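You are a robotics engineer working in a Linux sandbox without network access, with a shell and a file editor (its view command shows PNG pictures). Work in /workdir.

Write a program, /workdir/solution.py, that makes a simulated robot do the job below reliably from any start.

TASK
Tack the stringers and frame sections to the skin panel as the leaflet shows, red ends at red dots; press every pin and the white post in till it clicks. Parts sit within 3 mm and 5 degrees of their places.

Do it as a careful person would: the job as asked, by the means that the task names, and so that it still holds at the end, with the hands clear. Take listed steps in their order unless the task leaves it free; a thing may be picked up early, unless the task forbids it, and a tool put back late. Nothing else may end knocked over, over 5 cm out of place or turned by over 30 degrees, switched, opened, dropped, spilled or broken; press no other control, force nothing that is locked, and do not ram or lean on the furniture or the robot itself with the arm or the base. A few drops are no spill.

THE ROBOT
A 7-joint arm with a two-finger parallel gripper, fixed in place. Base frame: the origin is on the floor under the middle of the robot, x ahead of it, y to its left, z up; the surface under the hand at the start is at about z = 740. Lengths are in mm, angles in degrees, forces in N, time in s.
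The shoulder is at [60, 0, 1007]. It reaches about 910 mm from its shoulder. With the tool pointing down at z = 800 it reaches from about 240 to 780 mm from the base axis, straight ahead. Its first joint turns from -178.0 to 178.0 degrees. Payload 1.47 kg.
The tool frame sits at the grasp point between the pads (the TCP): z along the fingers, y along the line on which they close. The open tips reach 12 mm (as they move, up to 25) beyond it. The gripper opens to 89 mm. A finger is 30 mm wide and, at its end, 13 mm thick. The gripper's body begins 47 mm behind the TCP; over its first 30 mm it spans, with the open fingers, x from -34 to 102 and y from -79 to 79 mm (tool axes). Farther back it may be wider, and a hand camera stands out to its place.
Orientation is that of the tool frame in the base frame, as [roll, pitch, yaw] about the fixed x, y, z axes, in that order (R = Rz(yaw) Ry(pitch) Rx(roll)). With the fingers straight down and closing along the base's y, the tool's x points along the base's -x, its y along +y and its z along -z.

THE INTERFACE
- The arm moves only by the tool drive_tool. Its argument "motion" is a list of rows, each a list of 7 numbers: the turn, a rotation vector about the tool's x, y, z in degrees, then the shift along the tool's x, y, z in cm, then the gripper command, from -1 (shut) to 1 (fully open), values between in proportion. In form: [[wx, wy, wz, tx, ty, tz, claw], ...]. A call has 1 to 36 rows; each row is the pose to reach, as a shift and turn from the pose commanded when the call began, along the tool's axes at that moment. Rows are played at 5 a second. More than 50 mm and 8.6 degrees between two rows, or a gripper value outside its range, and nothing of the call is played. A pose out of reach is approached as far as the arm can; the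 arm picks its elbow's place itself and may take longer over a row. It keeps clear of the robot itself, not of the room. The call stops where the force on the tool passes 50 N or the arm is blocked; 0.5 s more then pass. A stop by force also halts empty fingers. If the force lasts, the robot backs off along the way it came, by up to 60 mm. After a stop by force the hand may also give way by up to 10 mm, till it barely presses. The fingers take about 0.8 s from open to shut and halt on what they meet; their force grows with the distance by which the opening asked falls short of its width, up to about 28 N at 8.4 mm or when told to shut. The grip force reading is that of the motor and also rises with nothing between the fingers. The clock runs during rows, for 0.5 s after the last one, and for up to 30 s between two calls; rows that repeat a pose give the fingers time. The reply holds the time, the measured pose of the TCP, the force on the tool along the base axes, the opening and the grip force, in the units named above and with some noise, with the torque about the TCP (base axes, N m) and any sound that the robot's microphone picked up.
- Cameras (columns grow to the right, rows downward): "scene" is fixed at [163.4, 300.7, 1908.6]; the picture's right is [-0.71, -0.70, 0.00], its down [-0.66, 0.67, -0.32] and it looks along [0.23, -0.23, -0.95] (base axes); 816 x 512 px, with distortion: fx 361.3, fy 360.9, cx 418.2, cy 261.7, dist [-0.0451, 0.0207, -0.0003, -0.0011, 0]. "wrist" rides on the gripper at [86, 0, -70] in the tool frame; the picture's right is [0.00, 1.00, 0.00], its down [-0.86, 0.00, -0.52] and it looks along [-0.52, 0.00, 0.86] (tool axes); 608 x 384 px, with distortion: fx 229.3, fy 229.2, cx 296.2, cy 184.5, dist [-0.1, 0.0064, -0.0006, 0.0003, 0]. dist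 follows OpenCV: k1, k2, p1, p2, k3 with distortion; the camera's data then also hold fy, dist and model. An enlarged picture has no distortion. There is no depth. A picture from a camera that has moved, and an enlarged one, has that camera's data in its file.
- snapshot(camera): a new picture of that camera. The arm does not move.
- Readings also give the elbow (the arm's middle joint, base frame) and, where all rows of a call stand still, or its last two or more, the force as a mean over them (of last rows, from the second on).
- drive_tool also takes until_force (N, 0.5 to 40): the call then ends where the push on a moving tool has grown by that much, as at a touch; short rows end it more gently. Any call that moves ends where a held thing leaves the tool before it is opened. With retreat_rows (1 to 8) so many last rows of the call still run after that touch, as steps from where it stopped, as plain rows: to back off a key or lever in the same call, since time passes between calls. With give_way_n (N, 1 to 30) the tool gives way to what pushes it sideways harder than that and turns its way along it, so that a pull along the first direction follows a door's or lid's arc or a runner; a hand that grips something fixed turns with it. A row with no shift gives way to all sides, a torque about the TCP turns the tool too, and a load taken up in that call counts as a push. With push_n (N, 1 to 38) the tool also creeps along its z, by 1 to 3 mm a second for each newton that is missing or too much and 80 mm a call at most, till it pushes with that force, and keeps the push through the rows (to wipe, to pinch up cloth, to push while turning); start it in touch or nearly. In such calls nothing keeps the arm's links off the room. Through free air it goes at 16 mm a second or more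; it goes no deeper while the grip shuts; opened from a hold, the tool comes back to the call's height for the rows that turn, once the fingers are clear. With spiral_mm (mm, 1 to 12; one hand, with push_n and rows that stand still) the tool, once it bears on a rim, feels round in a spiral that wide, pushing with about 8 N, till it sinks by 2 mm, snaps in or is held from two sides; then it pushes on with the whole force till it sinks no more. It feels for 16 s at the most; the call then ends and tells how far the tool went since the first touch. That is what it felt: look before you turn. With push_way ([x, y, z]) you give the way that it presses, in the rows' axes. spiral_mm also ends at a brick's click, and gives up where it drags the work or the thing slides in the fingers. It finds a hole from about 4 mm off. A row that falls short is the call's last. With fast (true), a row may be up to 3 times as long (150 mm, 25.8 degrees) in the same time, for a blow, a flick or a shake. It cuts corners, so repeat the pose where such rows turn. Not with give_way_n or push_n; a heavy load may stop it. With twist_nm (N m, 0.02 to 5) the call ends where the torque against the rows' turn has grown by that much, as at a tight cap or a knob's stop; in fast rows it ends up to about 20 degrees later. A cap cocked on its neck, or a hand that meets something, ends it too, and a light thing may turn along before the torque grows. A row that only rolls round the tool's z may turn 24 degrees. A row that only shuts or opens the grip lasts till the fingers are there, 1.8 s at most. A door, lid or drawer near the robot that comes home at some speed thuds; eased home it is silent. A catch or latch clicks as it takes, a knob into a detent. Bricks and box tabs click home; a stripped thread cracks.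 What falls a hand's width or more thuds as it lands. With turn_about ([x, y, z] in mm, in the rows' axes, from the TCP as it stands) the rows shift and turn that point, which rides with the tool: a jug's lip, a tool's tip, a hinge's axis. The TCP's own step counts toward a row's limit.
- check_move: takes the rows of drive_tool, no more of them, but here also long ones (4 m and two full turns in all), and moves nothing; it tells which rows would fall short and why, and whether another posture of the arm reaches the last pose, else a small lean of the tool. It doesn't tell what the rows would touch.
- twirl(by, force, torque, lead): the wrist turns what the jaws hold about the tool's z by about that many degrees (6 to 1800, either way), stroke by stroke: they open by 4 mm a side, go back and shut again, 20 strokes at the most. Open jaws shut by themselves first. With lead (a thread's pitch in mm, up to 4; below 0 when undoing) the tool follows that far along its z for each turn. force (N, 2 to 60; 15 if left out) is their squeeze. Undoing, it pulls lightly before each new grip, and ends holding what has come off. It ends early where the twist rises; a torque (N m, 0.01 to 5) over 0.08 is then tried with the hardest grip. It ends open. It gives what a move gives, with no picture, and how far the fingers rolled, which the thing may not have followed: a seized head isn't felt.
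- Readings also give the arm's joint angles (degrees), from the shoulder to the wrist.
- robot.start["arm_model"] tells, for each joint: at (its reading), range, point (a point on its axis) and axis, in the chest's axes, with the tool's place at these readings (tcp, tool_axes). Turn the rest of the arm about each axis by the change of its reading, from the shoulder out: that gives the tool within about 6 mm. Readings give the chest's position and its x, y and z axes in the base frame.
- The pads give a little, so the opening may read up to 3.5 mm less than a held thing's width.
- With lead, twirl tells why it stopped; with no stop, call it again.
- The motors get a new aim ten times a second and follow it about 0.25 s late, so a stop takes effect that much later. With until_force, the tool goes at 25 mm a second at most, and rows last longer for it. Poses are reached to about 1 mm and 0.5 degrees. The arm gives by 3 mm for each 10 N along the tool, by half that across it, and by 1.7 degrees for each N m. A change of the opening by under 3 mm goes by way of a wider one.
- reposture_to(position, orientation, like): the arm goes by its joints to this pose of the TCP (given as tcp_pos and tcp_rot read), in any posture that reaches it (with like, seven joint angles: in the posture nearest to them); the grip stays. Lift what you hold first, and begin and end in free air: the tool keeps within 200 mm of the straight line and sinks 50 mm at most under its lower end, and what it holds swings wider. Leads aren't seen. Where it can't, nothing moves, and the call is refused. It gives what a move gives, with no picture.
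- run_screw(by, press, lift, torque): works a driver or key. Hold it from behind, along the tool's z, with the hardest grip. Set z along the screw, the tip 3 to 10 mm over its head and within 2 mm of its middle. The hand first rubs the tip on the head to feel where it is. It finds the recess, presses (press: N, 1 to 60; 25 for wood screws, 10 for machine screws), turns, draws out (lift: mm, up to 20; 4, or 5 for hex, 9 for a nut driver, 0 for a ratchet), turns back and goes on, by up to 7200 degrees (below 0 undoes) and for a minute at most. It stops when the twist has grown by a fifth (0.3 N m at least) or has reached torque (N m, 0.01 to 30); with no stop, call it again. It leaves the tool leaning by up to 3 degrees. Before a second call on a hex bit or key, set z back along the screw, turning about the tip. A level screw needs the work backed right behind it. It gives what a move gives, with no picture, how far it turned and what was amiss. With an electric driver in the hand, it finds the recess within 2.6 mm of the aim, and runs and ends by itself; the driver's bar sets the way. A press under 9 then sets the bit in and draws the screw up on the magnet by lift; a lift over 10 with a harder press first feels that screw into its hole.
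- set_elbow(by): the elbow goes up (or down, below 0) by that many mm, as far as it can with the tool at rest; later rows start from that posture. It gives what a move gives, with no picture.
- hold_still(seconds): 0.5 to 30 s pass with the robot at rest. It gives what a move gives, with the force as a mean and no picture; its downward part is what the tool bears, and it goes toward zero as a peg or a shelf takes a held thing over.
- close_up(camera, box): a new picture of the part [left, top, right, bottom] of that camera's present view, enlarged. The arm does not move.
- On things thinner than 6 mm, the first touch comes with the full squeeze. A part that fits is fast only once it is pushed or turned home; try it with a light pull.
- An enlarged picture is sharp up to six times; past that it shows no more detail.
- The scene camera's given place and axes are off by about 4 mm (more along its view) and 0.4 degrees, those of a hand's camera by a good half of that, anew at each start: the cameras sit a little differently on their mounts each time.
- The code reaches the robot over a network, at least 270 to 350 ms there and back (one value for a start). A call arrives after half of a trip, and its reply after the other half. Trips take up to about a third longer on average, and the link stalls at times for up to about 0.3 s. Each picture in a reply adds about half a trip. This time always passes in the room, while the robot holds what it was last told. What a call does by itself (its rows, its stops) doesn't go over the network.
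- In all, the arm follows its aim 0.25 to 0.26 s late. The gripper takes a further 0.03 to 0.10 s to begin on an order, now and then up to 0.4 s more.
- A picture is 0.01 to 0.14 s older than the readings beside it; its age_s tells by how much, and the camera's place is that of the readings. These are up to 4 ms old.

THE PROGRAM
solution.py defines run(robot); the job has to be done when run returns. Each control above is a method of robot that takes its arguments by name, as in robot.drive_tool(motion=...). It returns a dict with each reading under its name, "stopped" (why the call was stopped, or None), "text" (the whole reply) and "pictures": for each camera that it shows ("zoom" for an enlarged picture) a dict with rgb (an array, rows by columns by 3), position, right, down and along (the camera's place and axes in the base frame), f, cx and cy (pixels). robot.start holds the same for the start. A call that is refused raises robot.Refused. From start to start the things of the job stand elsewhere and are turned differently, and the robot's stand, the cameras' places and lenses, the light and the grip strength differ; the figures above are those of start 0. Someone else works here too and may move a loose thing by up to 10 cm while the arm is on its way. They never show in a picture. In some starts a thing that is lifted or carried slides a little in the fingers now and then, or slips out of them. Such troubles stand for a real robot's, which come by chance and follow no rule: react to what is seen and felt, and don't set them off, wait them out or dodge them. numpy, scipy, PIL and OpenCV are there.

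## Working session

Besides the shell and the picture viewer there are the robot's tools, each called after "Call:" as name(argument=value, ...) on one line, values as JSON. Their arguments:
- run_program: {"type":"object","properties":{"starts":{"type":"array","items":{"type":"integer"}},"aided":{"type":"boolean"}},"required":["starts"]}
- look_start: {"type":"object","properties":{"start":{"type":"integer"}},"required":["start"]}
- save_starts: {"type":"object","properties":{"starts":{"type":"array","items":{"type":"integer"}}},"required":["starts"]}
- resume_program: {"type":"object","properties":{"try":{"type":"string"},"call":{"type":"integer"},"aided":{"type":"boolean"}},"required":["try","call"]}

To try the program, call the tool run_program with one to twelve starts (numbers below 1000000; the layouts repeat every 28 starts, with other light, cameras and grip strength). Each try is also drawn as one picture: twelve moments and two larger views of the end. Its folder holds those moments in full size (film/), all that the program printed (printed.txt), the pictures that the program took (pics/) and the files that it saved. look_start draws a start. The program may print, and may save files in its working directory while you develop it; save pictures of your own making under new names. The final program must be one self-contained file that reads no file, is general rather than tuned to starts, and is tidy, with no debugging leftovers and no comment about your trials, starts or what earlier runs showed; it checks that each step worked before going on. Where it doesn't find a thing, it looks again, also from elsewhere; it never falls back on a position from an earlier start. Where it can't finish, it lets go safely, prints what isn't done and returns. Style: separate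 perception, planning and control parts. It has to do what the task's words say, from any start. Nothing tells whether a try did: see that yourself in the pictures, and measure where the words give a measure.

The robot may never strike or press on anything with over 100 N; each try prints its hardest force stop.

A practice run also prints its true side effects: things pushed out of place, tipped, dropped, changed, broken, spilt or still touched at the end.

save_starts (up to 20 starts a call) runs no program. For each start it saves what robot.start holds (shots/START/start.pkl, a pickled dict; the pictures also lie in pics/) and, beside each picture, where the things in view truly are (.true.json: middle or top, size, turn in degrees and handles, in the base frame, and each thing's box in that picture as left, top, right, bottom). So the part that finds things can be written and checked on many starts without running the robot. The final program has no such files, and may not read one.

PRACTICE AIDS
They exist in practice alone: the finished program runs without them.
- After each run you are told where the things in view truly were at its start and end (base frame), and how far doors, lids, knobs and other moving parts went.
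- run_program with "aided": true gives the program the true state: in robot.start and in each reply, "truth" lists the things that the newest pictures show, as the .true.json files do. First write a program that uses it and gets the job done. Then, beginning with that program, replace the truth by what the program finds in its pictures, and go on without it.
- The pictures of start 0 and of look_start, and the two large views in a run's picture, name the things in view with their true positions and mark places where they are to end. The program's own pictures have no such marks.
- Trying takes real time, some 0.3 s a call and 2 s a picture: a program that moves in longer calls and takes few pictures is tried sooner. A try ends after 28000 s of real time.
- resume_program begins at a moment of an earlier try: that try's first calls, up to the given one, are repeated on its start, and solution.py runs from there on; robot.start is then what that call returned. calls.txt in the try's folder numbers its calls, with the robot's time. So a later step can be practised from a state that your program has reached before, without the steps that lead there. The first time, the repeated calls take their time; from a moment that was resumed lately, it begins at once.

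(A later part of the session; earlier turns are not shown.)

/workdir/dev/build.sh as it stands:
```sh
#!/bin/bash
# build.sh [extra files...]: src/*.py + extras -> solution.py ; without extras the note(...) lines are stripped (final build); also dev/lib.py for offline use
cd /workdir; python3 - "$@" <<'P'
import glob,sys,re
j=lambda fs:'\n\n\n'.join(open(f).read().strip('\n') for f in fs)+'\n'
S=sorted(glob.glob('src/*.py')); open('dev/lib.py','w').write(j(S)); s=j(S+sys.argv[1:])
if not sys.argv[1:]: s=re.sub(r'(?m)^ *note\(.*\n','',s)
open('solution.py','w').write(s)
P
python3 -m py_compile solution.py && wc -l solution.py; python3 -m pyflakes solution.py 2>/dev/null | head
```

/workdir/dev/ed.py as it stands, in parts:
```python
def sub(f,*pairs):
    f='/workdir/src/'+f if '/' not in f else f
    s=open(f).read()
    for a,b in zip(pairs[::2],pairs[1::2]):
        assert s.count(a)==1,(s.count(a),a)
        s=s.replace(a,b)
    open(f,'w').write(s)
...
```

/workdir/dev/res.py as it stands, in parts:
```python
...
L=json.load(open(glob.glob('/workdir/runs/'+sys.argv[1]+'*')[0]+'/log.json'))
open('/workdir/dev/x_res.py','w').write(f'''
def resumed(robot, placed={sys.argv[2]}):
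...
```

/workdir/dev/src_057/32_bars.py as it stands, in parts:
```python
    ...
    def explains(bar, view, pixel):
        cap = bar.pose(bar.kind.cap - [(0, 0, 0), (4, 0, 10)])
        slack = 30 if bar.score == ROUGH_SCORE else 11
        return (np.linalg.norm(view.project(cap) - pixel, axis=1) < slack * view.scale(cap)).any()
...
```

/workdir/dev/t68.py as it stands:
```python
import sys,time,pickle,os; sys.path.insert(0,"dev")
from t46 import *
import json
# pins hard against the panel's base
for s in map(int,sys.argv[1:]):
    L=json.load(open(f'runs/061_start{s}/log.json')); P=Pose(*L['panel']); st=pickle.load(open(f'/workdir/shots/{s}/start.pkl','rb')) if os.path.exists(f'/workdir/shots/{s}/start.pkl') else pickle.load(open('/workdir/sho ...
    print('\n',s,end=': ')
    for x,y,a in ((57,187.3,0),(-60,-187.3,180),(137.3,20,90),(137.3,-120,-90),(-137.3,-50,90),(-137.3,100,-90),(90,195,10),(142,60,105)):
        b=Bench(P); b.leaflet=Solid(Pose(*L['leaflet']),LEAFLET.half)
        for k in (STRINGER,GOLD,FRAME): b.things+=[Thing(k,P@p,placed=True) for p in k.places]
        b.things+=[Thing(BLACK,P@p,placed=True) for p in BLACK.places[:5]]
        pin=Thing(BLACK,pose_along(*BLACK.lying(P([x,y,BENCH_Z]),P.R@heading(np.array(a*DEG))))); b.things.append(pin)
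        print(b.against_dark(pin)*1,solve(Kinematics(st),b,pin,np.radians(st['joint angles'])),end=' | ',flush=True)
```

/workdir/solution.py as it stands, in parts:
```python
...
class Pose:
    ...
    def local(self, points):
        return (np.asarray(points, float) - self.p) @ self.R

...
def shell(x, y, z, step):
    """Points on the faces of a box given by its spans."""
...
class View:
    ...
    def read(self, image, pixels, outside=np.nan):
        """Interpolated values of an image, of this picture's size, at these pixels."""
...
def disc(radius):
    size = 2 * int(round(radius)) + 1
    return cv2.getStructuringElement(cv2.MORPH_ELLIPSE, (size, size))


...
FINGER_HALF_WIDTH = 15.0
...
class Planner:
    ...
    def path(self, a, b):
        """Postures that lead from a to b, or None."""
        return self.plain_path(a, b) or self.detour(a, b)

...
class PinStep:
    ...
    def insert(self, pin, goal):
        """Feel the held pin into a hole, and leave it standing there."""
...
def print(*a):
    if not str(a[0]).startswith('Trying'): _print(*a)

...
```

```bash
cd /workdir && dev/build.sh && python3 - <<'E'
import ast,re,collections
s=open('solution.py').read(); t=ast.parse(s)
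names=collections.Counter(re.findall(r'[A-Za-z_]\w*',s))
defs=[n.name for n in ast.walk(t) if isinstance(n,(ast.FunctionDef,ast.ClassDef))]+[x.id for n in t.body if isinstance(n,ast.Assign) for y in n.targets for x in ast.walk(y) if isinstance(x,ast.Name)]
print('unused defs',[d for d in defs if names[d]<2 and not d.startswith('__')])
for f in ast.walk(t):
    if isinstance(f,ast.FunctionDef):
        st={n.id for n in ast.walk(f) if isinstance(n,ast.Name) and isinstance(n.ctx,ast.Store)}|{a.arg for a in f.args.args}
        ld={n.id for n in ast.walk(f) if isinstance(n,ast.Name) and isinstance(n.ctx,ast.Load)}
        u=st-ld-{'_','self'}
        if u: print(f.name,u)
attrs={n.attr for n in ast.walk(t) if isinstance(n,ast.Attribute) and isinstance(n.ctx,ast.Store)}-{n.attr for n in ast.walk(t) if isinstance(n,ast.Attribute) and isinstance(n.ctx,ast.Load)}
print('attrs never read',attrs)
import builtins
known=set(defs)|set(dir(builtins))|{n.id for n in ast.walk(t) if isinstance(n,ast.Name) and isinstance(n.ctx,ast.Store)}|{a.arg for n in ast.walk(t) if isinstance(n,ast.arguments) for a in n.args+([n.vararg] if n.vararg else [])+([n.kwarg] if n.kwarg else [])}|{(a.asname or a.name) for n in ast.walk(t) if isinstance(n,(ast.Import,ast.ImportFrom)) for a in n.names}|{n.name for n in ast.walk(t) if isinstance(n,ast.ExceptHandler)}
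print('undefined',{n.id for n in ast.walk(t) if isinstance(n,ast.Name)}-known)
print('long',[(i+1,len(l)) for i,l in enumerate(s.split('\n')) if len(l)>104])
E
grep -n -i "truth\|open(\|trial\|debug\|earlier run\|TODO\|imwrite\|pickle\|sleep" solution.py; grep -n "print(" solution.py; grep -n "^ *#" solution.py | grep -v "=====" ; md5sum solution.py
```

```text
3134 solution.py
unused defs []
attrs never read set()
undefined set()
long [(223, 105), (745, 105), (1924, 108), (1925, 105)]
3104:            print("Trying again:", trouble)
3131:        print("Stopped:", trouble)
3134:    print("Not done: " + ", ".join(job.undone()) if job.undone() else "All parts are set.")
23:# Geometry
181:# The drawing: parts, panel and bench
183:# Panel frame: origin in the middle of the skin, x toward the leaflet, y to the left.
389:# Perception: pictures
549:# Perception: the panel, and the hand camera's true mounting
612:# Perception: what each pixel is likely to show
795:# Perception: stringers and frame sections
982:# Perception: pins and the post
1279:# Planning: the arm and its hand
1457:# Planning: postures, paths and viewpoints
1695:# Planning: how to take hold of a part and where to bring the hand with it
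2347:# Control: the arm, the gripper and the hand camera
2480:# Control: carrying the camera about to find things
2676:# Control: taking up, carrying and setting down
3052:# The job
96b9874be93c1eda3a26d0a099554e23  solution.py
```

```bash
cd /workdir && sed -n '223p;745,747p;1924,1926p' solution.py; cat src/32_bars.py src/33_toppled.py | head -190
```

```text
        radii[:8] = np.minimum(self.radius - 1, np.minimum(thick - self.head, self.shoulder - thick) + 1)
        thin = cv2.morphologyEx(light.astype(np.float32), cv2.MORPH_TOPHAT, disc(4 * self.pixels_per_mm))
        return {BLACK: 4 * ramp(-light - 3 * yellow, 1.55, 3.2), POST: pale,
                STEEL: np.maximum(pale, ramp(thin, 0.15, 0.45) * ramp(light, -1.7, -1.3)
        finger = shell((-FINGER_HALF_WIDTH, FINGER_HALF_WIDTH), (gap / 2, gap / 2 + 13), (tip - 30, tip), 8)
        fingers = np.array([hold.part.local(np.vstack([finger, finger * [1, -1, 1]])) for hold in holds])
        axes = np.array([hold.part.R.T for hold in holds])
# ======================================================================================
# Perception: stringers and frame sections
# ======================================================================================

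def bar_holes(studies, kind, pose, search):
    """(nominal, seen) pairs, in the bar's own frame, of its holes that the studies show."""
    pairs = []
    for study, (x, radius) in itertools.product(studies, kind.holes):
        hole = pose @ Pose([x, 0, kind.flange])
        if study.shows(hole.p[None])[0]:
            seen = find_hole(study.view, hole, radius, search, 0.4 * study.likeness[kind])
            if seen is not None:
                pairs.append(([x, 0], pose.local(seen)[:2]))
    return np.array(pairs).reshape(-1, 2, 2)


def fit_bar(studies, kind, pose):
    """Refine a bar's pose on its holes. Returns it and the number of holes that agree."""
    agreeing = 0
    for search in (7, 3):
        nominal, seen = bar_holes(studies, kind, pose, search).transpose(1, 0, 2)
        if len(nominal) < 2 or np.ptp(nominal[:, 0]) < 80:
            return pose, 0

        def errors(x):
            return (nominal + x[:2] + nominal[:, ::-1] * x[2] / 100 - seen).ravel()
        x = least_squares(errors, np.zeros(3), loss="soft_l1", f_scale=0.3).x
        pose = pose.nudged([x[0], x[1], 0, 0, 0, x[2] / 100])
        agreeing = len(set(nominal[abs(errors(x)).reshape(-1, 2).max(1) < 1.2, 0]))
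    return pose, agreeing


def fit_upright_bar(studies, bench, bar):
    """A bar's pose if all studies agree that it stands on its flange about there, else None."""
    flat = Pose([*bar.pose.p[:2], bench.level_under(bar.pose.p)], rot_z(bearing(bar.pose.axis)))
    pose, holes = fit_bar(studies[:1], bar.kind, flat)
    nominal, seen = bar_holes(studies[1:], bar.kind, pose, 3).transpose(1, 0, 2)
    if holes < 3 or (abs(seen - nominal).max(1) < 1.5).sum() < 3:
        return None
    return fit_bar(studies, bar.kind, pose)[0]


def bar_from_cap(studies, kind, cap):
    """The pose in which a bar runs from its red cap, and how much of its top is seen there."""
    angles, aside = (a.ravel() for a in np.meshgrid(np.arange(0, 360, 0.5) * DEG, [-3, 0, 3]))
    along = np.linspace(20, 2 * kind.half_length - 12, 30)
    lines = ((cap + aside[:, None] * heading(angles + np.pi / 2))[:, None]
             + along[:, None] * heading(angles)[:, None])
    support = average_likeness(studies, kind, lines, 12)
    top = angles[support.argmax()]
    best = (support > support.max() - 0.05) & (abs(wrap(angles - top)) < 12 * DEG)
    rough = top + wrap(angles[best] - top).mean()
    return Pose(cap - rot_z(rough) @ kind.cap, rot_z(rough)), support.max()


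def red_caps(study, bench):
    """Middle pixels of the red patches that are about as large as a bar's red end."""
    view = study.view
    dots = view.cover([level_grid(bench.panel @ Pose(dot), (-3, 3), (-3, 3), 6).reshape(-1, 3)
                       for dot in RED_DOTS], 2 * study.pixels_per_mm)
    for rows, columns in blobs(study.red & ~study.foreign & ~dots):
        middle = np.array([columns.mean(), rows.mean()])
        if 50 < len(rows) / view.scale(view.on_level(middle, bench.top + 30)) ** 2 < 700:
            yield middle


def upright_bar(studies, bench, view, pixel):
    """The bar that stands on its flange with its red end at a pixel of a view, or None."""
    best, most = None, 2
    for kind, level in itertools.product((STRINGER, FRAME), (bench.top, bench.panel.p[2])):
        cap = view.on_level(pixel, level + kind.height - 2) + 2 * UP
        pose, support = bar_from_cap(studies, kind, cap)
        if support < 0.6 or bench.level_under(pose.p) != level:
            continue
        for swing in (0, 2, -2):
            swung = Pose(cap) @ Pose(R=rot_z(swing * DEG)) @ Pose(-cap) @ pose
            fitted, holes = fit_bar(studies, kind, swung)
            if holes > most:
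                best, most = Thing(kind, fitted), holes
            if holes >= 4:
                break
    return best


def fallen_bar(studies, bench, view, pixel):
    """Roughly where a bar lies, any way up, with its red end at a pixel of a view, or None."""
    level = bench.level_under(view.on_level(pixel, bench.top + 30))
    cap = view.on_level(pixel, level + 20)
    own = [study for study in studies if study.view is view]
    options = [Thing(kind, *bar_from_cap(own, kind, cap)) for kind in (STRINGER, FRAME)
               if len(bench.of(kind)) < len(kind.places)]
    best = max(options, key=lambda bar: bar.score, default=None)
    if best is None or best.score < 0.6:
        return None
    return Thing(best.kind, best.pose.raised(level - best.pose.p[2]), ROUGH_SCORE)


def note_bars(studies, bench):
    """Bring the bench's bars up to date with studies in which the loose ones are ignored."""
    for study, bar in itertools.product(studies, bench.bars(placed=False)):
        cap = bar.pose(bar.kind.cap)[None]
        if study.shows(cap)[0] and study.view.sample(study.redness, cap)[0] < 0:
            bench.forget(bar)

    def explains(bar, view, pixel):
        cap = bar.pose(bar.kind.cap - [(0, 0, 0), (4, 0, 10)])
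        slack = 30 if bar.score == ROUGH_SCORE else 11
        return (np.linalg.norm(view.project(cap) - pixel, axis=1) < slack * view.scale(cap)).any()
    caps = [(study.view, pixel) for study in studies for pixel in red_caps(study, bench)]
    for finder, (view, pixel) in itertools.product((upright_bar, fallen_bar), caps):
        if not any(explains(bar, view, pixel) for bar in bench.bars()):
            bar = finder(studies, bench, view, pixel)
            if bar is not None and bench.may_lie(bar):
                bench.things.append(bar)
def bar_rim(kind, eyes):
    """Points along a bar's silhouette and their outward normals, for eyes in its own frame."""
    rims, normals, each = [], [], np.arange(len(eyes))
    for (stations, corners), side in itertools.product(kind.slices, (1, -1)):
        sight = unit(corners - eyes[:, None] * [0, 1, 1])
        outward = side * np.cross([1, 0, 0], sight)
        outermost = (sight * outward[:, :1]).sum(-1).argmax(1)
        rims.append(corners[outermost][:, None] + stations[:, None] * [1, 0, 0])
        normals.append(np.repeat(outward[each, outermost][:, None], len(stations), 1))
    return np.hstack(rims), np.hstack(normals)


def bar_scores(studies, kind, places, axes, band):
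    """For each pose, the contrast across its silhouette and how well its cap lies on red.

    A pose that is sunk into the bench or the panel loses by its depth.
    """
    total, count, on_red = 0.0, 0.0, 0.0
    for study in studies:
        view = study.view
        rim, out = bar_rim(kind, ((view.camera.p - places)[:, None] @ axes)[:, 0])
        both = places[:, None] + np.stack([rim - band * out, rim + band * out]) @ axes.swapaxes(1, 2)
        pixels = view.project(both)
        values, tone = view.read(study.likeness[kind], pixels), view.read(study.tone, pixels, 0.0)
        values[view.read(study.relief, pixels, 1e4) > both[..., 2] + 8] = np.nan
        known = ~np.isnan(values)
        inside, outside = np.nan_to_num(values)
        edge = ramp(np.linalg.norm((tone[0] - tone[1]) * [1, 3, 3], axis=-1), 0.1, 0.5)
        contrast = np.where(known[1], inside - outside, 0.5 * inside)
        total = total + ((0.7 * contrast + 0.3 * edge) * known[0]).sum(1)
        count = count + known[0].sum(1)
        on_red = on_red + view.sample(study.redness, places + axes @ (kind.cap - 5 * UP), 0.0)
    corners = np.vstack([kind.section[:4] + [x * kind.half_length, 0, 0] for x in (-1, 0, 1)])
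    sunk = -studies[0].ground.distance(places[:, None] + corners @ axes.swapaxes(1, 2)).min(1)
    return (total / np.maximum(count, 0.6 * rim.shape[1] * len(studies))
            + 0.15 * on_red / len(studies) - 0.03 * np.maximum(sunk - band, 0))


def climb_bar(studies, kind, pose, sizes):
    """Improve a bar's pose by ever smaller random steps. Returns it and its score."""
    rng, middle = np.random.default_rng(0), np.array([0, kind.web[0], kind.height / 2])
    for size in sizes:
        steps = rng.normal(size=(300, 6)) * size / [1, 1, 1, kind.height / 2, 130, 130]
        axes = pose.R @ turn(steps[:, 3:])
        places = pose(middle + steps[:, :3]) - axes @ middle
        elite = np.argsort(-bar_scores(studies, kind, places, axes, 1 + 0.7 * size))[:12]
        pose = Pose(places[elite].mean(0), Rotation.from_matrix(axes[elite]).mean().as_matrix())
    return pose, bar_scores(studies, kind, pose.p[None], pose.R[None], 1.5)[0]


def cap_point(studies, near):
    """The point near a guess that the studies agree best to be red."""
    grid = near + np.mgrid[-45:46:2.5, -45:46:2.5, -50:51:2.5].reshape(3, -1).T
    redness = sum(study.view.sample(study.redness, grid, 0.0) for study in studies)
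    return grid[(redness - np.linalg.norm(grid - near, axis=1) / 200).argmax()]


def fit_fallen_bar(studies, bar):
    """(pose, score) of a bar that may lie any way up, or lean, from several studies."""
    kind = bar.kind
    yaw, pitch, roll = (a.ravel() * DEG for a in np.meshgrid(
        np.arange(-12, 13, 1.2), np.arange(-18, 19, 1.5), np.arange(0, 360, 20)))
    axes = rot_z(bearing(bar.pose.axis) + yaw) @ rot_y(pitch) @ rot_x(roll)
    places = cap_point(studies, bar.pose(kind.cap)) - axes @ (kind.cap - 5 * UP)
    scores = bar_scores(studies, kind, places, axes, 4)
    seeds = sorted(((scores * (roll == r)).argmax() for r in set(roll)), key=lambda i: -scores[i])
    fits = [climb_bar(studies, kind, Pose(places[i], axes[i]), (3, 2, 1.5, 1)) for i in seeds[:6]]
    pose, _ = max(fits, key=lambda fit: fit[1])
    return climb_bar(studies, kind, pose, (1, 0.8, 0.6, 0.5, 0.4, 0.3))
```

```bash
cd /workdir && cat > /tmp/e92.py <<'E'
import sys; sys.path.insert(0,'/workdir/dev')
from ed import *
sub('10_drawing.py',
'''        radii[:8] = np.minimum(self.radius - 1, np.minimum(thick - self.head, self.shoulder - thick) + 1)
''','''        to_end = np.minimum(thick - self.head, self.shoulder - thick)
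        radii[:8] = np.minimum(self.radius - 1, to_end + 1)
''')
sub('30_study.py',
'''        thin = cv2.morphologyEx(light.astype(np.float32), cv2.MORPH_TOPHAT, disc(4 * self.pixels_per_mm))
''','''        thin = cv2.morphologyEx(light.astype(np.float32), cv2.MORPH_TOPHAT,
                                disc(4 * self.pixels_per_mm))
''')
sub('50_grasps.py',
'''        finger = shell((-FINGER_HALF_WIDTH, FINGER_HALF_WIDTH), (gap / 2, gap / 2 + 13), (tip - 30, tip), 8)
        fingers = np.array([hold.part.local(np.vstack([finger, finger * [1, -1, 1]])) for hold in holds])
''','''        finger = shell((-FINGER_HALF_WIDTH, FINGER_HALF_WIDTH), (gap / 2, gap / 2 + 13),
                       (tip - 30, tip), 8)
        both = np.vstack([finger, finger * [1, -1, 1]])
        fingers = np.array([hold.part.local(both) for hold in holds])
''')
sub('32_bars.py','''    def explains(bar, view, pixel):''','''    def explains(bar, view, pixel):''')
E
python3 /tmp/e92.py && dev/build.sh && md5sum solution.py && cp solution.py dev/sol_063.py && rm -rf dev/src_063 && cp -r src dev/src_063 && python3 dev/t68.py 22
```

```text
3138 solution.py
f3bcfc3ab36e985453cbe38fcb9f290a  solution.py

 22: 1 2.0 | 1 2.0 | 1 2.0 | 1 2.0 | 1 2.0 | 1 2.0 | 0 2.0 | 1 P(12,0)0.9 | 
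```

Call:
run_program(starts=[300,301,302,303,304,305,306,307,308,309])

```text
start 300: the program ran to its end; ended at 1499 s after 884 calls; force stops 0; side effects: none; picture: runs/063_start300/film.png
truly, at the start (base frame, mm): stringer middle [416.0, 202.0, 751.0], turned 0.0 degrees; frame section middle [441.0, -273.0, 760.0], turned -90.0 degrees; stringer middle [416.0, 267.0, 751.0], turned 0.0 degrees; frame section middle [441.0, -345.0, 760.0], turned -90.0 degrees; gold tack pin middle [258.0, 54.0, 746.0], turned -41.0 degrees; gold tack pin middle [272.0, 375.0, 746.0], turned -106.0 degrees; gold tack pin middle [495.0, 407.0, 746.0], turned -47.0 degrees; gold tack pin middle [578.0, 438.0, 746.0], turned 146.0 degrees; gold tack pin middle [355.0, 467.0, 746.0], turned 77.0 degrees; gold tack pin middle [343.0, 400.0, 746.0], turned 32.0 degrees; black tack pin middle [321.0, -545.0, 746.0], turned -16.0 degrees; black tack pin middle [410.0, -507.0, 746.0], turned -89.0 degrees; black tack pin middle [622.0, -329.0, 746.0], turned 133.0 degrees; black tack pin middle [676.0, -416.0, 746.0], turned -116.0 degrees; black tack pin middle [335.0, -456.0, 746.0], turned -87.0 degrees; black tack pin middle [582.0, -503.0, 746.0], turned 41.0 degrees
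truly, at the end (base frame, mm): stringer middle [460.0, -38.0, 773.0], turned -90.0 degrees; frame section middle [405.0, 36.0, 782.0], turned -90.0 degrees; stringer middle [360.0, -38.0, 773.0], turned -90.0 degrees; frame section middle [406.0, -94.0, 782.0], turned -90.0 degrees; gold tack pin middle [355.0, -158.0, 775.0], turned 145.0 degrees; gold tack pin middle [356.0, -37.0, 775.0], turned -135.0 degrees; gold tack pin middle [455.0, -157.0, 775.0], turned 66.0 degrees; gold tack pin middle [356.0, 83.0, 775.0], turned 62.0 degrees; gold tack pin middle [455.0, -37.0, 775.0], turned 128.0 degrees; gold tack pin middle [456.0, 83.0, 775.0], turned -105.0 degrees; black tack pin middle [494.0, -102.0, 775.0], turned -180.0 degrees; black tack pin middle [494.0, 28.0, 775.0], turned -151.0 degrees; black tack pin middle [318.0, 27.0, 775.0], turned 159.0 degrees; black tack pin middle [406.0, 28.0, 775.0], turned -159.0 degrees; black tack pin middle [317.0, -103.0, 775.0], turned -176.0 degrees; black tack pin middle [406.0, -102.0, 775.0], turned -171.0 degrees
Trying again: a black pin has left the fingers
All parts are set.

start 301: the program ran to its end; ended at 1440 s after 824 calls; force stops 0; side effects: none; picture: runs/063_start301/film.png
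truly, at the start (base frame, mm): stringer middle [522.0, 308.0, 751.0], turned 0.0 degrees; frame section middle [547.0, -167.0, 760.0], turned -90.0 degrees; stringer middle [522.0, 373.0, 751.0], turned 0.0 degrees; frame section middle [547.0, -239.0, 760.0], turned -90.0 degrees; gold tack pin middle [676.0, 453.0, 746.0], turned -177.0 degrees; gold tack pin middle [338.0, 216.0, 746.0], turned 76.0 degrees; gold tack pin middle [417.0, 507.0, 746.0], turned 77.0 degrees; gold tack pin middle [700.0, 279.0, 746.0], turned 134.0 degrees; gold tack pin middle [348.0, 521.0, 746.0], turned 44.0 degrees; gold tack pin middle [374.0, 594.0, 746.0], turned -50.0 degrees; black tack pin middle [492.0, -427.0, 746.0], turned 54.0 degrees; black tack pin middle [360.0, 125.0, 746.0], turned 3.0 degrees; black tack pin middle [375.0, -258.0, 746.0], turned 33.0 degrees; black tack pin middle [351.0, -120.0, 746.0], turned -26.0 degrees; black tack pin middle [325.0, -170.0, 746.0], turned -165.0 degrees; black tack pin middle [424.0, -393.0, 746.0], turned 100.0 degrees
truly, at the end (base frame, mm): stringer middle [566.0, 68.0, 773.0], turned -90.0 degrees; frame section middle [512.0, 142.0, 782.0], turned -90.0 degrees; stringer middle [466.0, 68.0, 773.0], turned -90.0 degrees; frame section middle [512.0, 13.0, 782.0], turned -90.0 degrees; gold tack pin middle [462.0, -51.0, 775.0], turned 155.0 degrees; gold tack pin middle [462.0, 69.0, 775.0], turned 52.0 degrees; gold tack pin middle [462.0, 189.0, 775.0], turned 111.0 degrees; gold tack pin middle [562.0, -51.0, 775.0], turned 155.0 degrees; gold tack pin middle [562.0, 189.0, 775.0], turned 69.0 degrees; gold tack pin middle [562.0, 69.0, 775.0], turned 59.0 degrees; black tack pin middle [600.0, 4.0, 775.0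], turned -105.0 degrees; black tack pin middle [424.0, 4.0, 775.0], turned 156.0 degrees; black tack pin middle [512.0, 134.0, 775.0], turned -148.0 degrees; black tack pin middle [424.0, 133.0, 775.0], turned -140.0 degrees; black tack pin middle [512.0, 4.0, 775.0], turned 155.0 degrees; black tack pin middle [599.0, 134.0, 775.0], turned -149.0 degrees
All parts are set.

start 302: the program ran to its end; ended at 1389 s after 814 calls; force stops 0; side effects: none; picture: runs/063_start302/film.png
truly, at the start (base frame, mm): stringer middle [557.0, 273.0, 751.0], turned 0.0 degrees; frame section middle [582.0, -203.0, 760.0], turned -90.0 degrees; stringer middle [557.0, 338.0, 751.0], turned 0.0 degrees; frame section middle [582.0, -275.0, 760.0], turned -90.0 degrees; gold tack pin middle [361.0, 355.0, 746.0], turned -78.0 degrees; gold tack pin middle [367.0, 399.0, 746.0], turned 28.0 degrees; gold tack pin middle [636.0, 487.0, 746.0], turned -123.0 degrees; gold tack pin middle [487.0, 519.0, 746.0], turned 176.0 degrees; gold tack pin middle [385.0, 445.0, 746.0], turned 19.0 degrees; gold tack pin middle [419.0, 494.0, 746.0], turned -70.0 degrees; black tack pin middle [622.0, -457.0, 746.0], turned -104.0 degrees; black tack pin middle [382.0, -168.0, 746.0], turned -139.0 degrees; black tack pin middle [413.0, -376.0, 746.0], turned -8.0 degrees; black tack pin middle [750.0, -230.0, 746.0], turned -35.0 degrees; black tack pin middle [379.0, -294.0, 746.0], turned -129.0 degrees; black tack pin middle [459.0, -452.0, 746.0], turned 155.0 degrees
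truly, at the end (base frame, mm): stringer middle [601.0, 34.0, 773.0], turned -90.0 degrees; frame section middle [547.0, 107.0, 782.0], turned -90.0 degrees; stringer middle [501.0, 33.0, 773.0], turned -90.0 degrees; frame section middle [547.0, -23.0, 782.0], turned -90.0 degrees; gold tack pin middle [597.0, 33.0, 775.0], turned 56.0 degrees; gold tack pin middle [597.0, -87.0, 775.0], turned 105.0 degrees; gold tack pin middle [497.0, -87.0, 775.0], turned 110.0 degrees; gold tack pin middle [497.0, 33.0, 775.0], turned 15.0 degrees; gold tack pin middle [497.0, 153.0, 775.0], turned 116.0 degrees; gold tack pin middle [597.0, 153.0, 775.0], turned 70.0 degrees; black tack pin middle [635.0, -32.0, 775.0], turned -151.0 degrees; black tack pin middle [459.0, -32.0, 775.0], turned -174.0 degrees; black tack pin middle [635.0, 98.0, 775.0], turned -138.0 degrees; black tack pin middle [459.0, 98.0, 775.0], turned -161.0 degrees; black tack pin middle [547.0, -32.0, 775.0], turned -117.0 degrees; black tack pin middle [547.0, 98.0, 775.0], turned -161.0 degrees
Trying again: a gold pin has moved in the fingers
All parts are set.

start 303: the program ran to its end; ended at 1493 s after 906 calls; force stops 0; side effects: none; picture: runs/063_start303/film.png
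truly, at the start (base frame, mm): stringer middle [522.0, 167.0, 751.0], turned 0.0 degrees; frame section middle [547.0, -309.0, 760.0], turned -90.0 degrees; stringer middle [522.0, 232.0, 751.0], turned 0.0 degrees; frame section middle [546.0, -381.0, 760.0], turned -90.0 degrees; gold tack pin middle [697.0, 390.0, 746.0], turned 152.0 degrees; gold tack pin middle [326.0, 347.0, 746.0], turned 124.0 degrees; gold tack pin middle [423.0, 431.0, 746.0], turned -4.0 degrees; gold tack pin middle [342.0, 272.0, 746.0], turned 148.0 degrees; gold tack pin middle [772.0, 235.0, 746.0], turned -45.0 degrees; gold tack pin middle [619.0, 418.0, 746.0], turned 166.0 degrees; black tack pin middle [357.0, -550.0, 746.0], turned 27.0 degrees; black tack pin middle [690.0, -434.0, 746.0], turned 40.0 degrees; black tack pin middle [487.0, -512.0, 746.0], turned 37.0 degrees; black tack pin middle [769.0, -472.0, 746.0], turned 144.0 degrees; black tack pin middle [444.0, -570.0, 746.0], turned 156.0 degrees; black tack pin middle [382.0, -407.0, 746.0], turned -25.0 degrees
truly, at the end (base frame, mm): stringer middle [566.0, -73.0, 773.0], turned -90.0 degrees; frame section middle [512.0, 1.0, 782.0], turned -90.0 degrees; stringer middle [466.0, -73.0, 773.0], turned -90.0 degrees; frame section middle [512.0, -129.0, 782.0], turned -90.0 degrees; gold tack pin middle [462.0, -193.0, 775.0], turned 126.0 degrees; gold tack pin middle [562.0, -73.0, 775.0], turned 126.0 degrees; gold tack pin middle [562.0, 47.0, 775.0], turned 68.0 degrees; gold tack pin middle [562.0, -193.0, 775.0], turned 111.0 degrees; gold tack pin middle [462.0, 47.0, 775.0], turned 61.0 degrees; gold tack pin middle [462.0, -73.0, 775.0], turned 66.0 degrees; black tack pin middle [424.0,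 -8.0, 775.0], turned 152.0 degrees; black tack pin middle [512.0, -138.0, 775.0], turned -153.0 degrees; black tack pin middle [512.0, -8.0, 775.0], turned -126.0 degrees; black tack pin middle [424.0, -138.0, 775.0], turned -141.0 degrees; black tack pin middle [599.0, -8.0, 775.0], turned -151.0 degrees; black tack pin middle [599.0, -138.0, 775.0], turned -178.0 degrees
Trying again: a stringer was not gripped
Trying again: a frame section has left the fingers
Trying again: a black pin has left the fingers
Trying again: a black pin has left the fingers
All parts are set.

start 304: the program ran to its end; ended at 1383 s after 823 calls; force stops 0; side effects: none; picture: runs/063_start304/film.png
truly, at the start (base frame, mm): stringer middle [522.0, 167.0, 751.0], turned 0.0 degrees; frame section middle [547.0, -309.0, 760.0], turned -90.0 degrees; stringer middle [522.0, 232.0, 751.0], turned 0.0 degrees; frame section middle [546.0, -381.0, 760.0], turned -90.0 degrees; gold tack pin middle [464.0, 413.0, 746.0], turned -2.0 degrees; gold tack pin middle [319.0, 251.0, 746.0], turned 153.0 degrees; gold tack pin middle [607.0, 359.0, 746.0], turned -100.0 degrees; gold tack pin middle [753.0, 401.0, 746.0], turned -57.0 degrees; gold tack pin middle [699.0, 292.0, 746.0], turned 16.0 degrees; gold tack pin middle [662.0, 326.0, 746.0], turned -82.0 degrees; black tack pin middle [423.0, -487.0, 746.0], turned -75.0 degrees; black tack pin middle [452.0, -526.0, 746.0], turned 136.0 degrees; black tack pin middle [422.0, -339.0, 746.0], turned 81.0 degrees; black tack pin middle [685.0, -449.0, 746.0], turned 123.0 degrees; black tack pin middle [437.0, -430.0, 746.0], turned -80.0 degrees; black tack pin middle [644.0, -493.0, 746.0], turned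 73.0 degrees
truly, at the end (base frame, mm): stringer middle [566.0, -73.0, 773.0], turned -90.0 degrees; frame section middle [511.0, 1.0, 782.0], turned -90.0 degrees; stringer middle [466.0, -73.0, 773.0], turned -90.0 degrees; frame section middle [512.0, -129.0, 782.0], turned -90.0 degrees; gold tack pin middle [562.0, 47.0, 775.0], turned 69.0 degrees; gold tack pin middle [462.0, 47.0, 775.0], turned 71.0 degrees; gold tack pin middle [562.0, -193.0, 775.0], turned 91.0 degrees; gold tack pin middle [462.0, -73.0, 775.0], turned 109.0 degrees; gold tack pin middle [561.0, -73.0, 775.0], turned 108.0 degrees; gold tack pin middle [462.0, -193.0, 775.0], turned 5.0 degrees; black tack pin middle [512.0, -138.0, 775.0], turned -151.0 degrees; black tack pin middle [512.0, -8.0, 775.0], turned -161.0 degrees; black tack pin middle [599.0, -8.0, 775.0], turned 135.0 degrees; black tack pin middle [600.0, -138.0, 775.0], turned -165.0 degrees; black tack pin middle [424.0, -138.0, 775.0], turned -6.0 degrees; black tack pin middle [424.0, -8.0, 775.0], turned -175.0 degrees
Trying again: a black pin has left the fingers
Trying again: a black pin is not where it was seen
All parts are set.

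start 305: the program ran to its end; ended at 1592 s after 928 calls; force stops 0; side effects: none; picture: runs/063_start305/film.png
truly, at the start (base frame, mm): stringer middle [451.0, 96.0, 751.0], turned 0.0 degrees; frame section middle [476.0, -380.0, 760.0], turned -90.0 degrees; stringer middle [451.0, 161.0, 751.0], turned 0.0 degrees; frame section middle [476.0, -452.0, 760.0], turned -90.0 degrees; gold tack pin middle [500.0, 375.0, 746.0], turned 95.0 degrees; gold tack pin middle [367.0, 284.0, 746.0], turned -157.0 degrees; gold tack pin middle [717.0, 253.0, 746.0], turned 20.0 degrees; gold tack pin middle [276.0, 200.0, 746.0], turned -165.0 degrees; gold tack pin middle [659.0, 327.0, 746.0], turned -178.0 degrees; gold tack pin middle [287.0, 298.0, 746.0], turned -99.0 degrees; black tack pin middle [313.0, -350.0, 746.0], turned 24.0 degrees; black tack pin middle [321.0, -489.0, 746.0], turned 100.0 degrees; black tack pin middle [274.0, -368.0, 746.0], turned -76.0 degrees; black tack pin middle [566.0, -587.0, 746.0], turned -96.0 degrees; black tack pin middle [459.0, -675.0, 746.0], turned 25.0 degrees; black tack pin middle [292.0, -616.0, 746.0], turned 173.0 degrees
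truly, at the end (base frame, mm): stringer middle [495.0, -144.0, 773.0], turned -90.0 degrees; frame section middle [440.0, -70.0, 782.0], turned -90.0 degrees; stringer middle [395.0, -143.0, 773.0], turned -90.0 degrees; frame section middle [441.0, -200.0, 782.0], turned -90.0 degrees; gold tack pin middle [391.0, -144.0, 775.0], turned 165.0 degrees; gold tack pin middle [491.0, -24.0, 775.0], turned 118.0 degrees; gold tack pin middle [391.0, -264.0, 775.0], turned 96.0 degrees; gold tack pin middle [491.0, -144.0, 775.0], turned 110.0 degrees; gold tack pin middle [391.0, -24.0, 775.0], turned 116.0 degrees; gold tack pin middle [491.0, -264.0, 775.0], turned 98.0 degrees; black tack pin middle [529.0, -209.0, 775.0], turned -151.0 degrees; black tack pin middle [353.0, -209.0, 775.0], turned 176.0 degrees; black tack pin middle [441.0, -79.0, 775.0], turned -175.0 degrees; black tack pin middle [529.0, -79.0, 775.0], turned -149.0 degrees; black tack pin middle [441.0, -209.0, 775.0], turned -136.0 degrees; black tack pin middle [353.0, -79.0, 775.0], turned -161.0 degrees
Trying again: a gold pin does not find its hole
Trying again: a frame section has left the fingers
Trying again: a frame section is not where it was seen
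All parts are set.

start 306: the program ran to its end; ended at 1263 s after 749 calls; force stops 0; side effects: none; picture: runs/063_start306/film.png
truly, at the start (base frame, mm): stringer middle [451.0, 237.0, 751.0], turned 0.0 degrees; frame section middle [476.0, -238.0, 760.0], turned -90.0 degrees; stringer middle [451.0, 302.0, 751.0], turned 0.0 degrees; frame section middle [476.0, -310.0, 760.0], turned -90.0 degrees; gold tack pin middle [280.0, 149.0, 746.0], turned 59.0 degrees; gold tack pin middle [272.0, 455.0, 746.0], turned -62.0 degrees; gold tack pin middle [608.0, 467.0, 746.0], turned -173.0 degrees; gold tack pin middle [376.0, 480.0, 746.0], turned 72.0 degrees; gold tack pin middle [258.0, 264.0, 746.0], turned -101.0 degrees; gold tack pin middle [652.0, 411.0, 746.0], turned -133.0 degrees; black tack pin middle [253.0, -156.0, 746.0], turned 62.0 degrees; black tack pin middle [287.0, -203.0, 746.0], turned -1.0 degrees; black tack pin middle [582.0, -371.0, 746.0], turned -21.0 degrees; black tack pin middle [679.0, -327.0, 746.0], turned 129.0 degrees; black tack pin middle [334.0, -467.0, 746.0], turned -91.0 degrees; black tack pin middle [268.0, -425.0, 746.0], turned 119.0 degrees
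truly, at the end (base frame, mm): stringer middle [495.0, -3.0, 773.0], turned -90.0 degrees; frame section middle [441.0, 72.0, 782.0], turned -90.0 degrees; stringer middle [396.0, -3.0, 773.0], turned -90.0 degrees; frame section middle [441.0, -58.0, 782.0], turned -90.0 degrees; gold tack pin middle [391.0, -122.0, 775.0], turned 130.0 degrees; gold tack pin middle [491.0, -122.0, 775.0], turned 120.0 degrees; gold tack pin middle [391.0, -2.0, 775.0], turned 84.0 degrees; gold tack pin middle [491.0, 118.0, 775.0], turned 58.0 degrees; gold tack pin middle [391.0, 118.0, 775.0], turned 61.0 degrees; gold tack pin middle [491.0, -2.0, 775.0], turned 71.0 degrees; black tack pin middle [529.0, -67.0, 775.0], turned -148.0 degrees; black tack pin middle [353.0, 63.0, 775.0], turned -159.0 degrees; black tack pin middle [353.0, -67.0, 775.0], turned -157.0 degrees; black tack pin middle [441.0, -67.0, 775.0], turned 173.0 degrees; black tack pin middle [441.0, 63.0, 775.0], turned -169.0 degrees; black tack pin middle [529.0, 63.0, 775.0], turned -149.0 degrees
All parts are set.

start 307: the program ran to its end; ended at 1435 s after 819 calls; force stops 0; side effects: none; picture: runs/063_start307/film.png
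truly, at the start (base frame, mm): stringer middle [486.0, 202.0, 751.0], turned 0.0 degrees; frame section middle [511.0, -274.0, 760.0], turned -90.0 degrees; stringer middle [486.0, 267.0, 751.0], turned 0.0 degrees; frame section middle [511.0, -346.0, 760.0], turned -90.0 degrees; gold tack pin middle [618.0, 440.0, 746.0], turned -49.0 degrees; gold tack pin middle [323.0, 336.0, 746.0], turned -60.0 degrees; gold tack pin middle [375.0, 468.0, 746.0], turned 12.0 degrees; gold tack pin middle [724.0, 381.0, 746.0], turned 141.0 degrees; gold tack pin middle [311.0, 36.0, 746.0], turned -104.0 degrees; gold tack pin middle [704.0, 212.0, 746.0], turned 140.0 degrees; black tack pin middle [309.0, -58.0, 746.0], turned -155.0 degrees; black tack pin middle [342.0, -359.0, 746.0], turned -82.0 degrees; black tack pin middle [759.0, -404.0, 746.0], turned 67.0 degrees; black tack pin middle [342.0, -243.0, 746.0], turned -96.0 degrees; black tack pin middle [576.0, -517.0, 746.0], turned 116.0 degrees; black tack pin middle [479.0, -534.0, 746.0], turned -150.0 degrees
truly, at the end (base frame, mm): stringer middle [531.0, -38.0, 773.0], turned -90.0 degrees; frame section middle [477.0, 36.0, 782.0], turned -90.0 degrees; stringer middle [431.0, -38.0, 773.0], turned -90.0 degrees; frame section middle [477.0, -94.0, 782.0], turned -90.0 degrees; gold tack pin middle [526.0, -38.0, 775.0], turned 112.0 degrees; gold tack pin middle [526.0, -158.0, 775.0], turned 112.0 degrees; gold tack pin middle [526.0, 82.0, 775.0], turned 71.0 degrees; gold tack pin middle [426.0, 82.0, 775.0], turned 114.0 degrees; gold tack pin middle [426.0, -38.0, 775.0], turned -115.0 degrees; gold tack pin middle [426.0, -158.0, 775.0], turned 84.0 degrees; black tack pin middle [388.0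, -103.0, 775.0], turned 166.0 degrees; black tack pin middle [564.0, 27.0, 775.0], turned -148.0 degrees; black tack pin middle [476.0, -103.0, 775.0], turned -157.0 degrees; black tack pin middle [564.0, -103.0, 775.0], turned 165.0 degrees; black tack pin middle [388.0, 27.0, 775.0], turned 125.0 degrees; black tack pin middle [476.0, 27.0, 775.0], turned -158.0 degrees
All parts are set.

start 308: the program ran to its end; ended at 1396 s after 809 calls; force stops 0; side effects: none; picture: runs/063_start308/film.png
truly, at the start (base frame, mm): stringer middle [451.0, 167.0, 751.0], turned 0.0 degrees; frame section middle [476.0, -309.0, 760.0], turned -90.0 degrees; stringer middle [449.0, 230.0, 751.0], turned 1.0 degrees; frame section middle [476.0, -381.0, 760.0], turned -90.0 degrees; gold tack pin middle [277.0, 263.0, 746.0], turned 118.0 degrees; gold tack pin middle [353.0, 345.0, 746.0], turned 118.0 degrees; gold tack pin middle [303.0, 376.0, 746.0], turned 17.0 degrees; gold tack pin middle [393.0, 411.0, 746.0], turned 22.0 degrees; gold tack pin middle [574.0, 378.0, 746.0], turned -160.0 degrees; gold tack pin middle [262.0, 351.0, 746.0], turned -132.0 degrees; black tack pin middle [375.0, -495.0, 746.0], turned 63.0 degrees; black tack pin middle [281.0, -264.0, 746.0], turned -137.0 degrees; black tack pin middle [692.0, -465.0, 746.0], turned 128.0 degrees; black tack pin middle [666.0, -324.0, 746.0], turned 35.0 degrees; black tack pin middle [666.0, -530.0, 746.0], turned 47.0 degrees; black tack pin middle [408.0, -593.0, 746.0], turned 164.0 degrees
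truly, at the end (base frame, mm): stringer middle [496.0, -73.0, 773.0], turned -90.0 degrees; frame section middle [441.0, 1.0, 782.0], turned -90.0 degrees; stringer middle [396.0, -73.0, 773.0], turned -90.0 degrees; frame section middle [441.0, -129.0, 782.0], turned -90.0 degrees; gold tack pin middle [491.0, -193.0, 775.0], turned 99.0 degrees; gold tack pin middle [391.0, -193.0, 775.0], turned 96.0 degrees; gold tack pin middle [391.0, 47.0, 775.0], turned 50.0 degrees; gold tack pin middle [491.0, -73.0, 775.0], turned 119.0 degrees; gold tack pin middle [391.0, -73.0, 775.0], turned 86.0 degrees; gold tack pin middle [491.0, 47.0, 775.0], turned 71.0 degrees; black tack pin middle [441.0, -138.0, 775.0], turned -176.0 degrees; black tack pin middle [441.0, -8.0, 775.0], turned 155.0 degrees; black tack pin middle [353.0, -138.0, 775.0], turned -144.0 degrees; black tack pin middle [353.0, -8.0, 775.0], turned 142.0 degrees; black tack pin middle [529.0, -138.0, 775.0], turned -12.0 degrees; black tack pin middle [529.0, -8.0, 775.0], turned -144.0 degrees
Trying again: a black pin was not gripped
All parts are set.

start 309: the program ran to its end; ended at 1562 s after 921 calls; force stops 0; side effects: none; picture: runs/063_start309/film.png
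truly, at the start (base frame, mm): stringer middle [486.0, 273.0, 751.0], turned 0.0 degrees; frame section middle [511.0, -203.0, 760.0], turned -90.0 degrees; stringer middle [486.0, 338.0, 751.0], turned 0.0 degrees; frame section middle [511.0, -275.0, 760.0], turned -90.0 degrees; gold tack pin middle [603.0, 447.0, 746.0], turned -161.0 degrees; gold tack pin middle [302.0, 229.0, 746.0], turned -29.0 degrees; gold tack pin middle [451.0, 513.0, 746.0], turned -52.0 degrees; gold tack pin middle [567.0, 515.0, 746.0], turned -81.0 degrees; gold tack pin middle [386.0, 445.0, 746.0], turned 94.0 degrees; gold tack pin middle [746.0, 377.0, 746.0], turned -67.0 degrees; black tack pin middle [567.0, -424.0, 746.0], turned 84.0 degrees; black tack pin middle [725.0, -393.0, 746.0], turned 39.0 degrees; black tack pin middle [365.0, -260.0, 746.0], turned 88.0 degrees; black tack pin middle [435.0, -445.0, 746.0], turned 62.0 degrees; black tack pin middle [729.0, -313.0, 746.0], turned 88.0 degrees; black tack pin middle [648.0, -160.0, 746.0], turned -154.0 degrees
truly, at the end (base frame, mm): stringer middle [531.0, 33.0, 773.0], turned -90.0 degrees; frame section middle [477.0, 107.0, 782.0], turned -90.0 degrees; stringer middle [431.0, 34.0, 773.0], turned -90.0 degrees; frame section middle [477.0, -23.0, 782.0], turned -90.0 degrees; gold tack pin middle [426.0, 33.0, 775.0], turned 45.0 degrees; gold tack pin middle [426.0, 153.0, 775.0], turned 115.0 degrees; gold tack pin middle [526.0, -87.0, 775.0], turned 128.0 degrees; gold tack pin middle [526.0, 153.0, 775.0], turned 45.0 degrees; gold tack pin middle [426.0, -87.0, 775.0], turned 125.0 degrees; gold tack pin middle [526.0, 33.0, 775.0], turned 68.0 degrees; black tack pin middle [564.0, 98.0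, 775.0], turned -165.0 degrees; black tack pin middle [388.0, 98.0, 775.0], turned 147.0 degrees; black tack pin middle [476.0, -32.0, 775.0], turned 158.0 degrees; black tack pin middle [564.0, -32.0, 775.0], turned -166.0 degrees; black tack pin middle [476.0, 98.0, 775.0], turned 155.0 degrees; black tack pin middle [388.0, -32.0, 775.0], turned 156.0 degrees
Trying again: a gold pin has moved in the fingers
Trying again: a gold pin has moved in the fingers
Trying again: a black pin has left the fingers
All parts are set.
```

```bash
cd /workdir; cat dev/ends.py; python3 dev/ends.py 063
```

```text
# ends.py RUN : crop of the panel in the last film frame of each start -> pics/a.png
import sys,glob,cv2,numpy as np
ims=[]
for d in sorted(glob.glob(f'/workdir/runs/{sys.argv[1]}_*')):
    im=cv2.imread(d+'/film.png')[600:,640:]
    im=cv2.resize(im,(480,300),interpolation=cv2.INTER_AREA); cv2.putText(im,d.split('start')[1],(3,290),0,.8,(0,0,255),2); ims.append(im)
while len(ims)%3: ims.append(ims[0]*0)
cv2.imwrite('/workdir/pics/a.png',np.vstack([np.hstack(ims[i:i+3]) for i in range(0,len(ims),3)]))
```

View /workdir/pics/a.png

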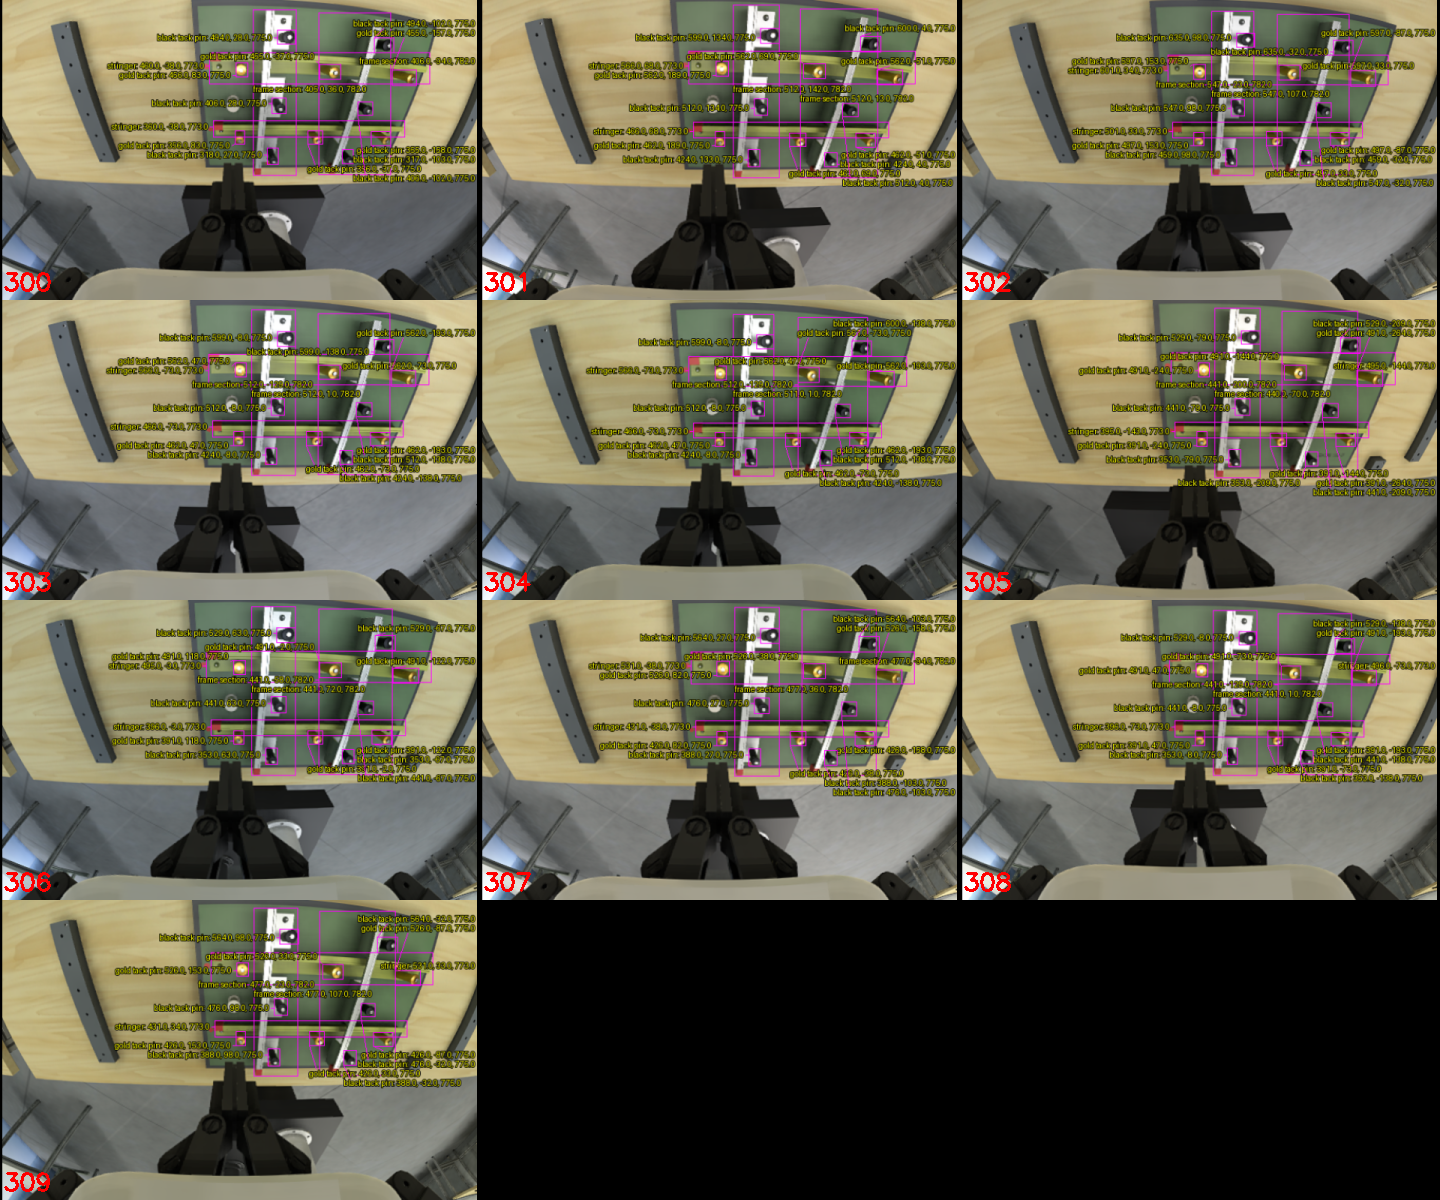

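```bash
cd /workdir && ls runs/063_start300 runs/063_start300/film | head -40; tail -12 runs/063_start300/calls.txt | cut -c1-260; for s in 300 301 302 303 304 305 306 307 308 309; do echo -n "$s:$(grep -c -i snap runs/063_start$s/calls.txt) "; done
```

```text
runs/063_start300:
calls.txt
film
film.png
pics
printed.txt
solution.py

runs/063_start300/film:
00_0s.png
01_50s.png
02_91s.png
03_145s.png
04_232s.png
05_365s.png
06_505s.png
07_694s.png
08_859s.png
09_1059s.png
10_1237s.png
11_1499s.png
870 1476.6 s drive_tool
871 1478.9 s drive_tool
872 1480.5 s drive_tool
873 1482.2 s drive_tool
874 1483.9 s drive_tool
875 1485.7 s reposture_to
876 1487.1 s hold_still
877 1489.7 s drive_tool
878 1493.2 s drive_tool
879 1494.6 s hold_still
880 1496.2 s drive_tool
881 1498.5 s drive_tool
300:0 301:0 302:0 303:0 304:0 305:0 306:0 307:0 308:0 309:0 
```

```bash
cd /workdir && python3 -c "
import cv2,glob
print(cv2.imread(sorted(glob.glob('runs/063_start300/film/*'))[-1]).shape)"; cp $(ls runs/063_start300/film/* | tail -1) pics/b.png; ls runs/063_start300/pics | tail -4
```

```text
(400, 640, 3)
927_zoom.json
927_zoom.png
936_zoom.json
936_zoom.png
```

View /workdir/pics/b.png

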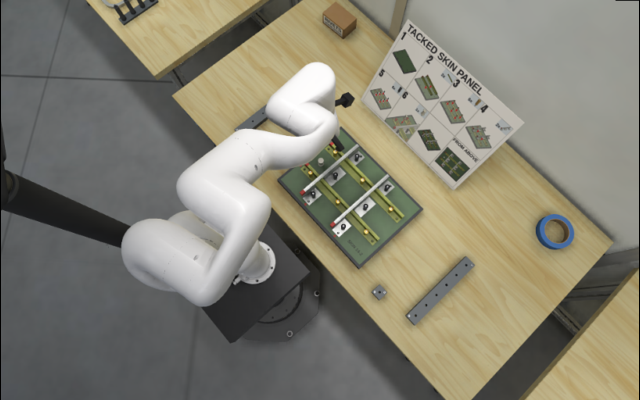

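```bash
cd /workdir && cat > dev/ends2.py <<'E'
# ends2.py RUN : enlarged crop of the panel in the last unlabelled film frame -> pics/a.png
import sys,glob,cv2,numpy as np
ims=[]
for d in sorted(glob.glob(f'/workdir/runs/{sys.argv[1]}_*')):
    im=cv2.imread(sorted(glob.glob(d+'/film/*'))[-1]); b,g,r=np.moveaxis(im.astype(float),-1,0)
    m=cv2.morphologyEx(((g>1.12*r)&(g>1.12*b)).astype(np.uint8),cv2.MORPH_CLOSE,np.ones((15,15),np.uint8))
    n,l,st,c=cv2.connectedComponentsWithStats(m); x,y=c[1+st[1:,4].argmax()].astype(int)
    im=cv2.resize(cv2.getRectSubPix(im,(170,170),(float(x),float(y-8))),(306,306),interpolation=cv2.INTER_CUBIC); cv2.putText(im,d.split('start')[1],(3,298),0,.7,(0,0,255),2); ims.append(im)
while len(ims)%5: ims.append(ims[0]*0)
cv2.imwrite('/workdir/pics/a.png',np.vstack([np.hstack(ims[i:i+5]) for i in range(0,len(ims),5)]))
E
python3 dev/ends2.py 063; md5sum solution.py dev/sol_063.py
```

```text
f3bcfc3ab36e985453cbe38fcb9f290a  solution.py
f3bcfc3ab36e985453cbe38fcb9f290a  dev/sol_063.py
```

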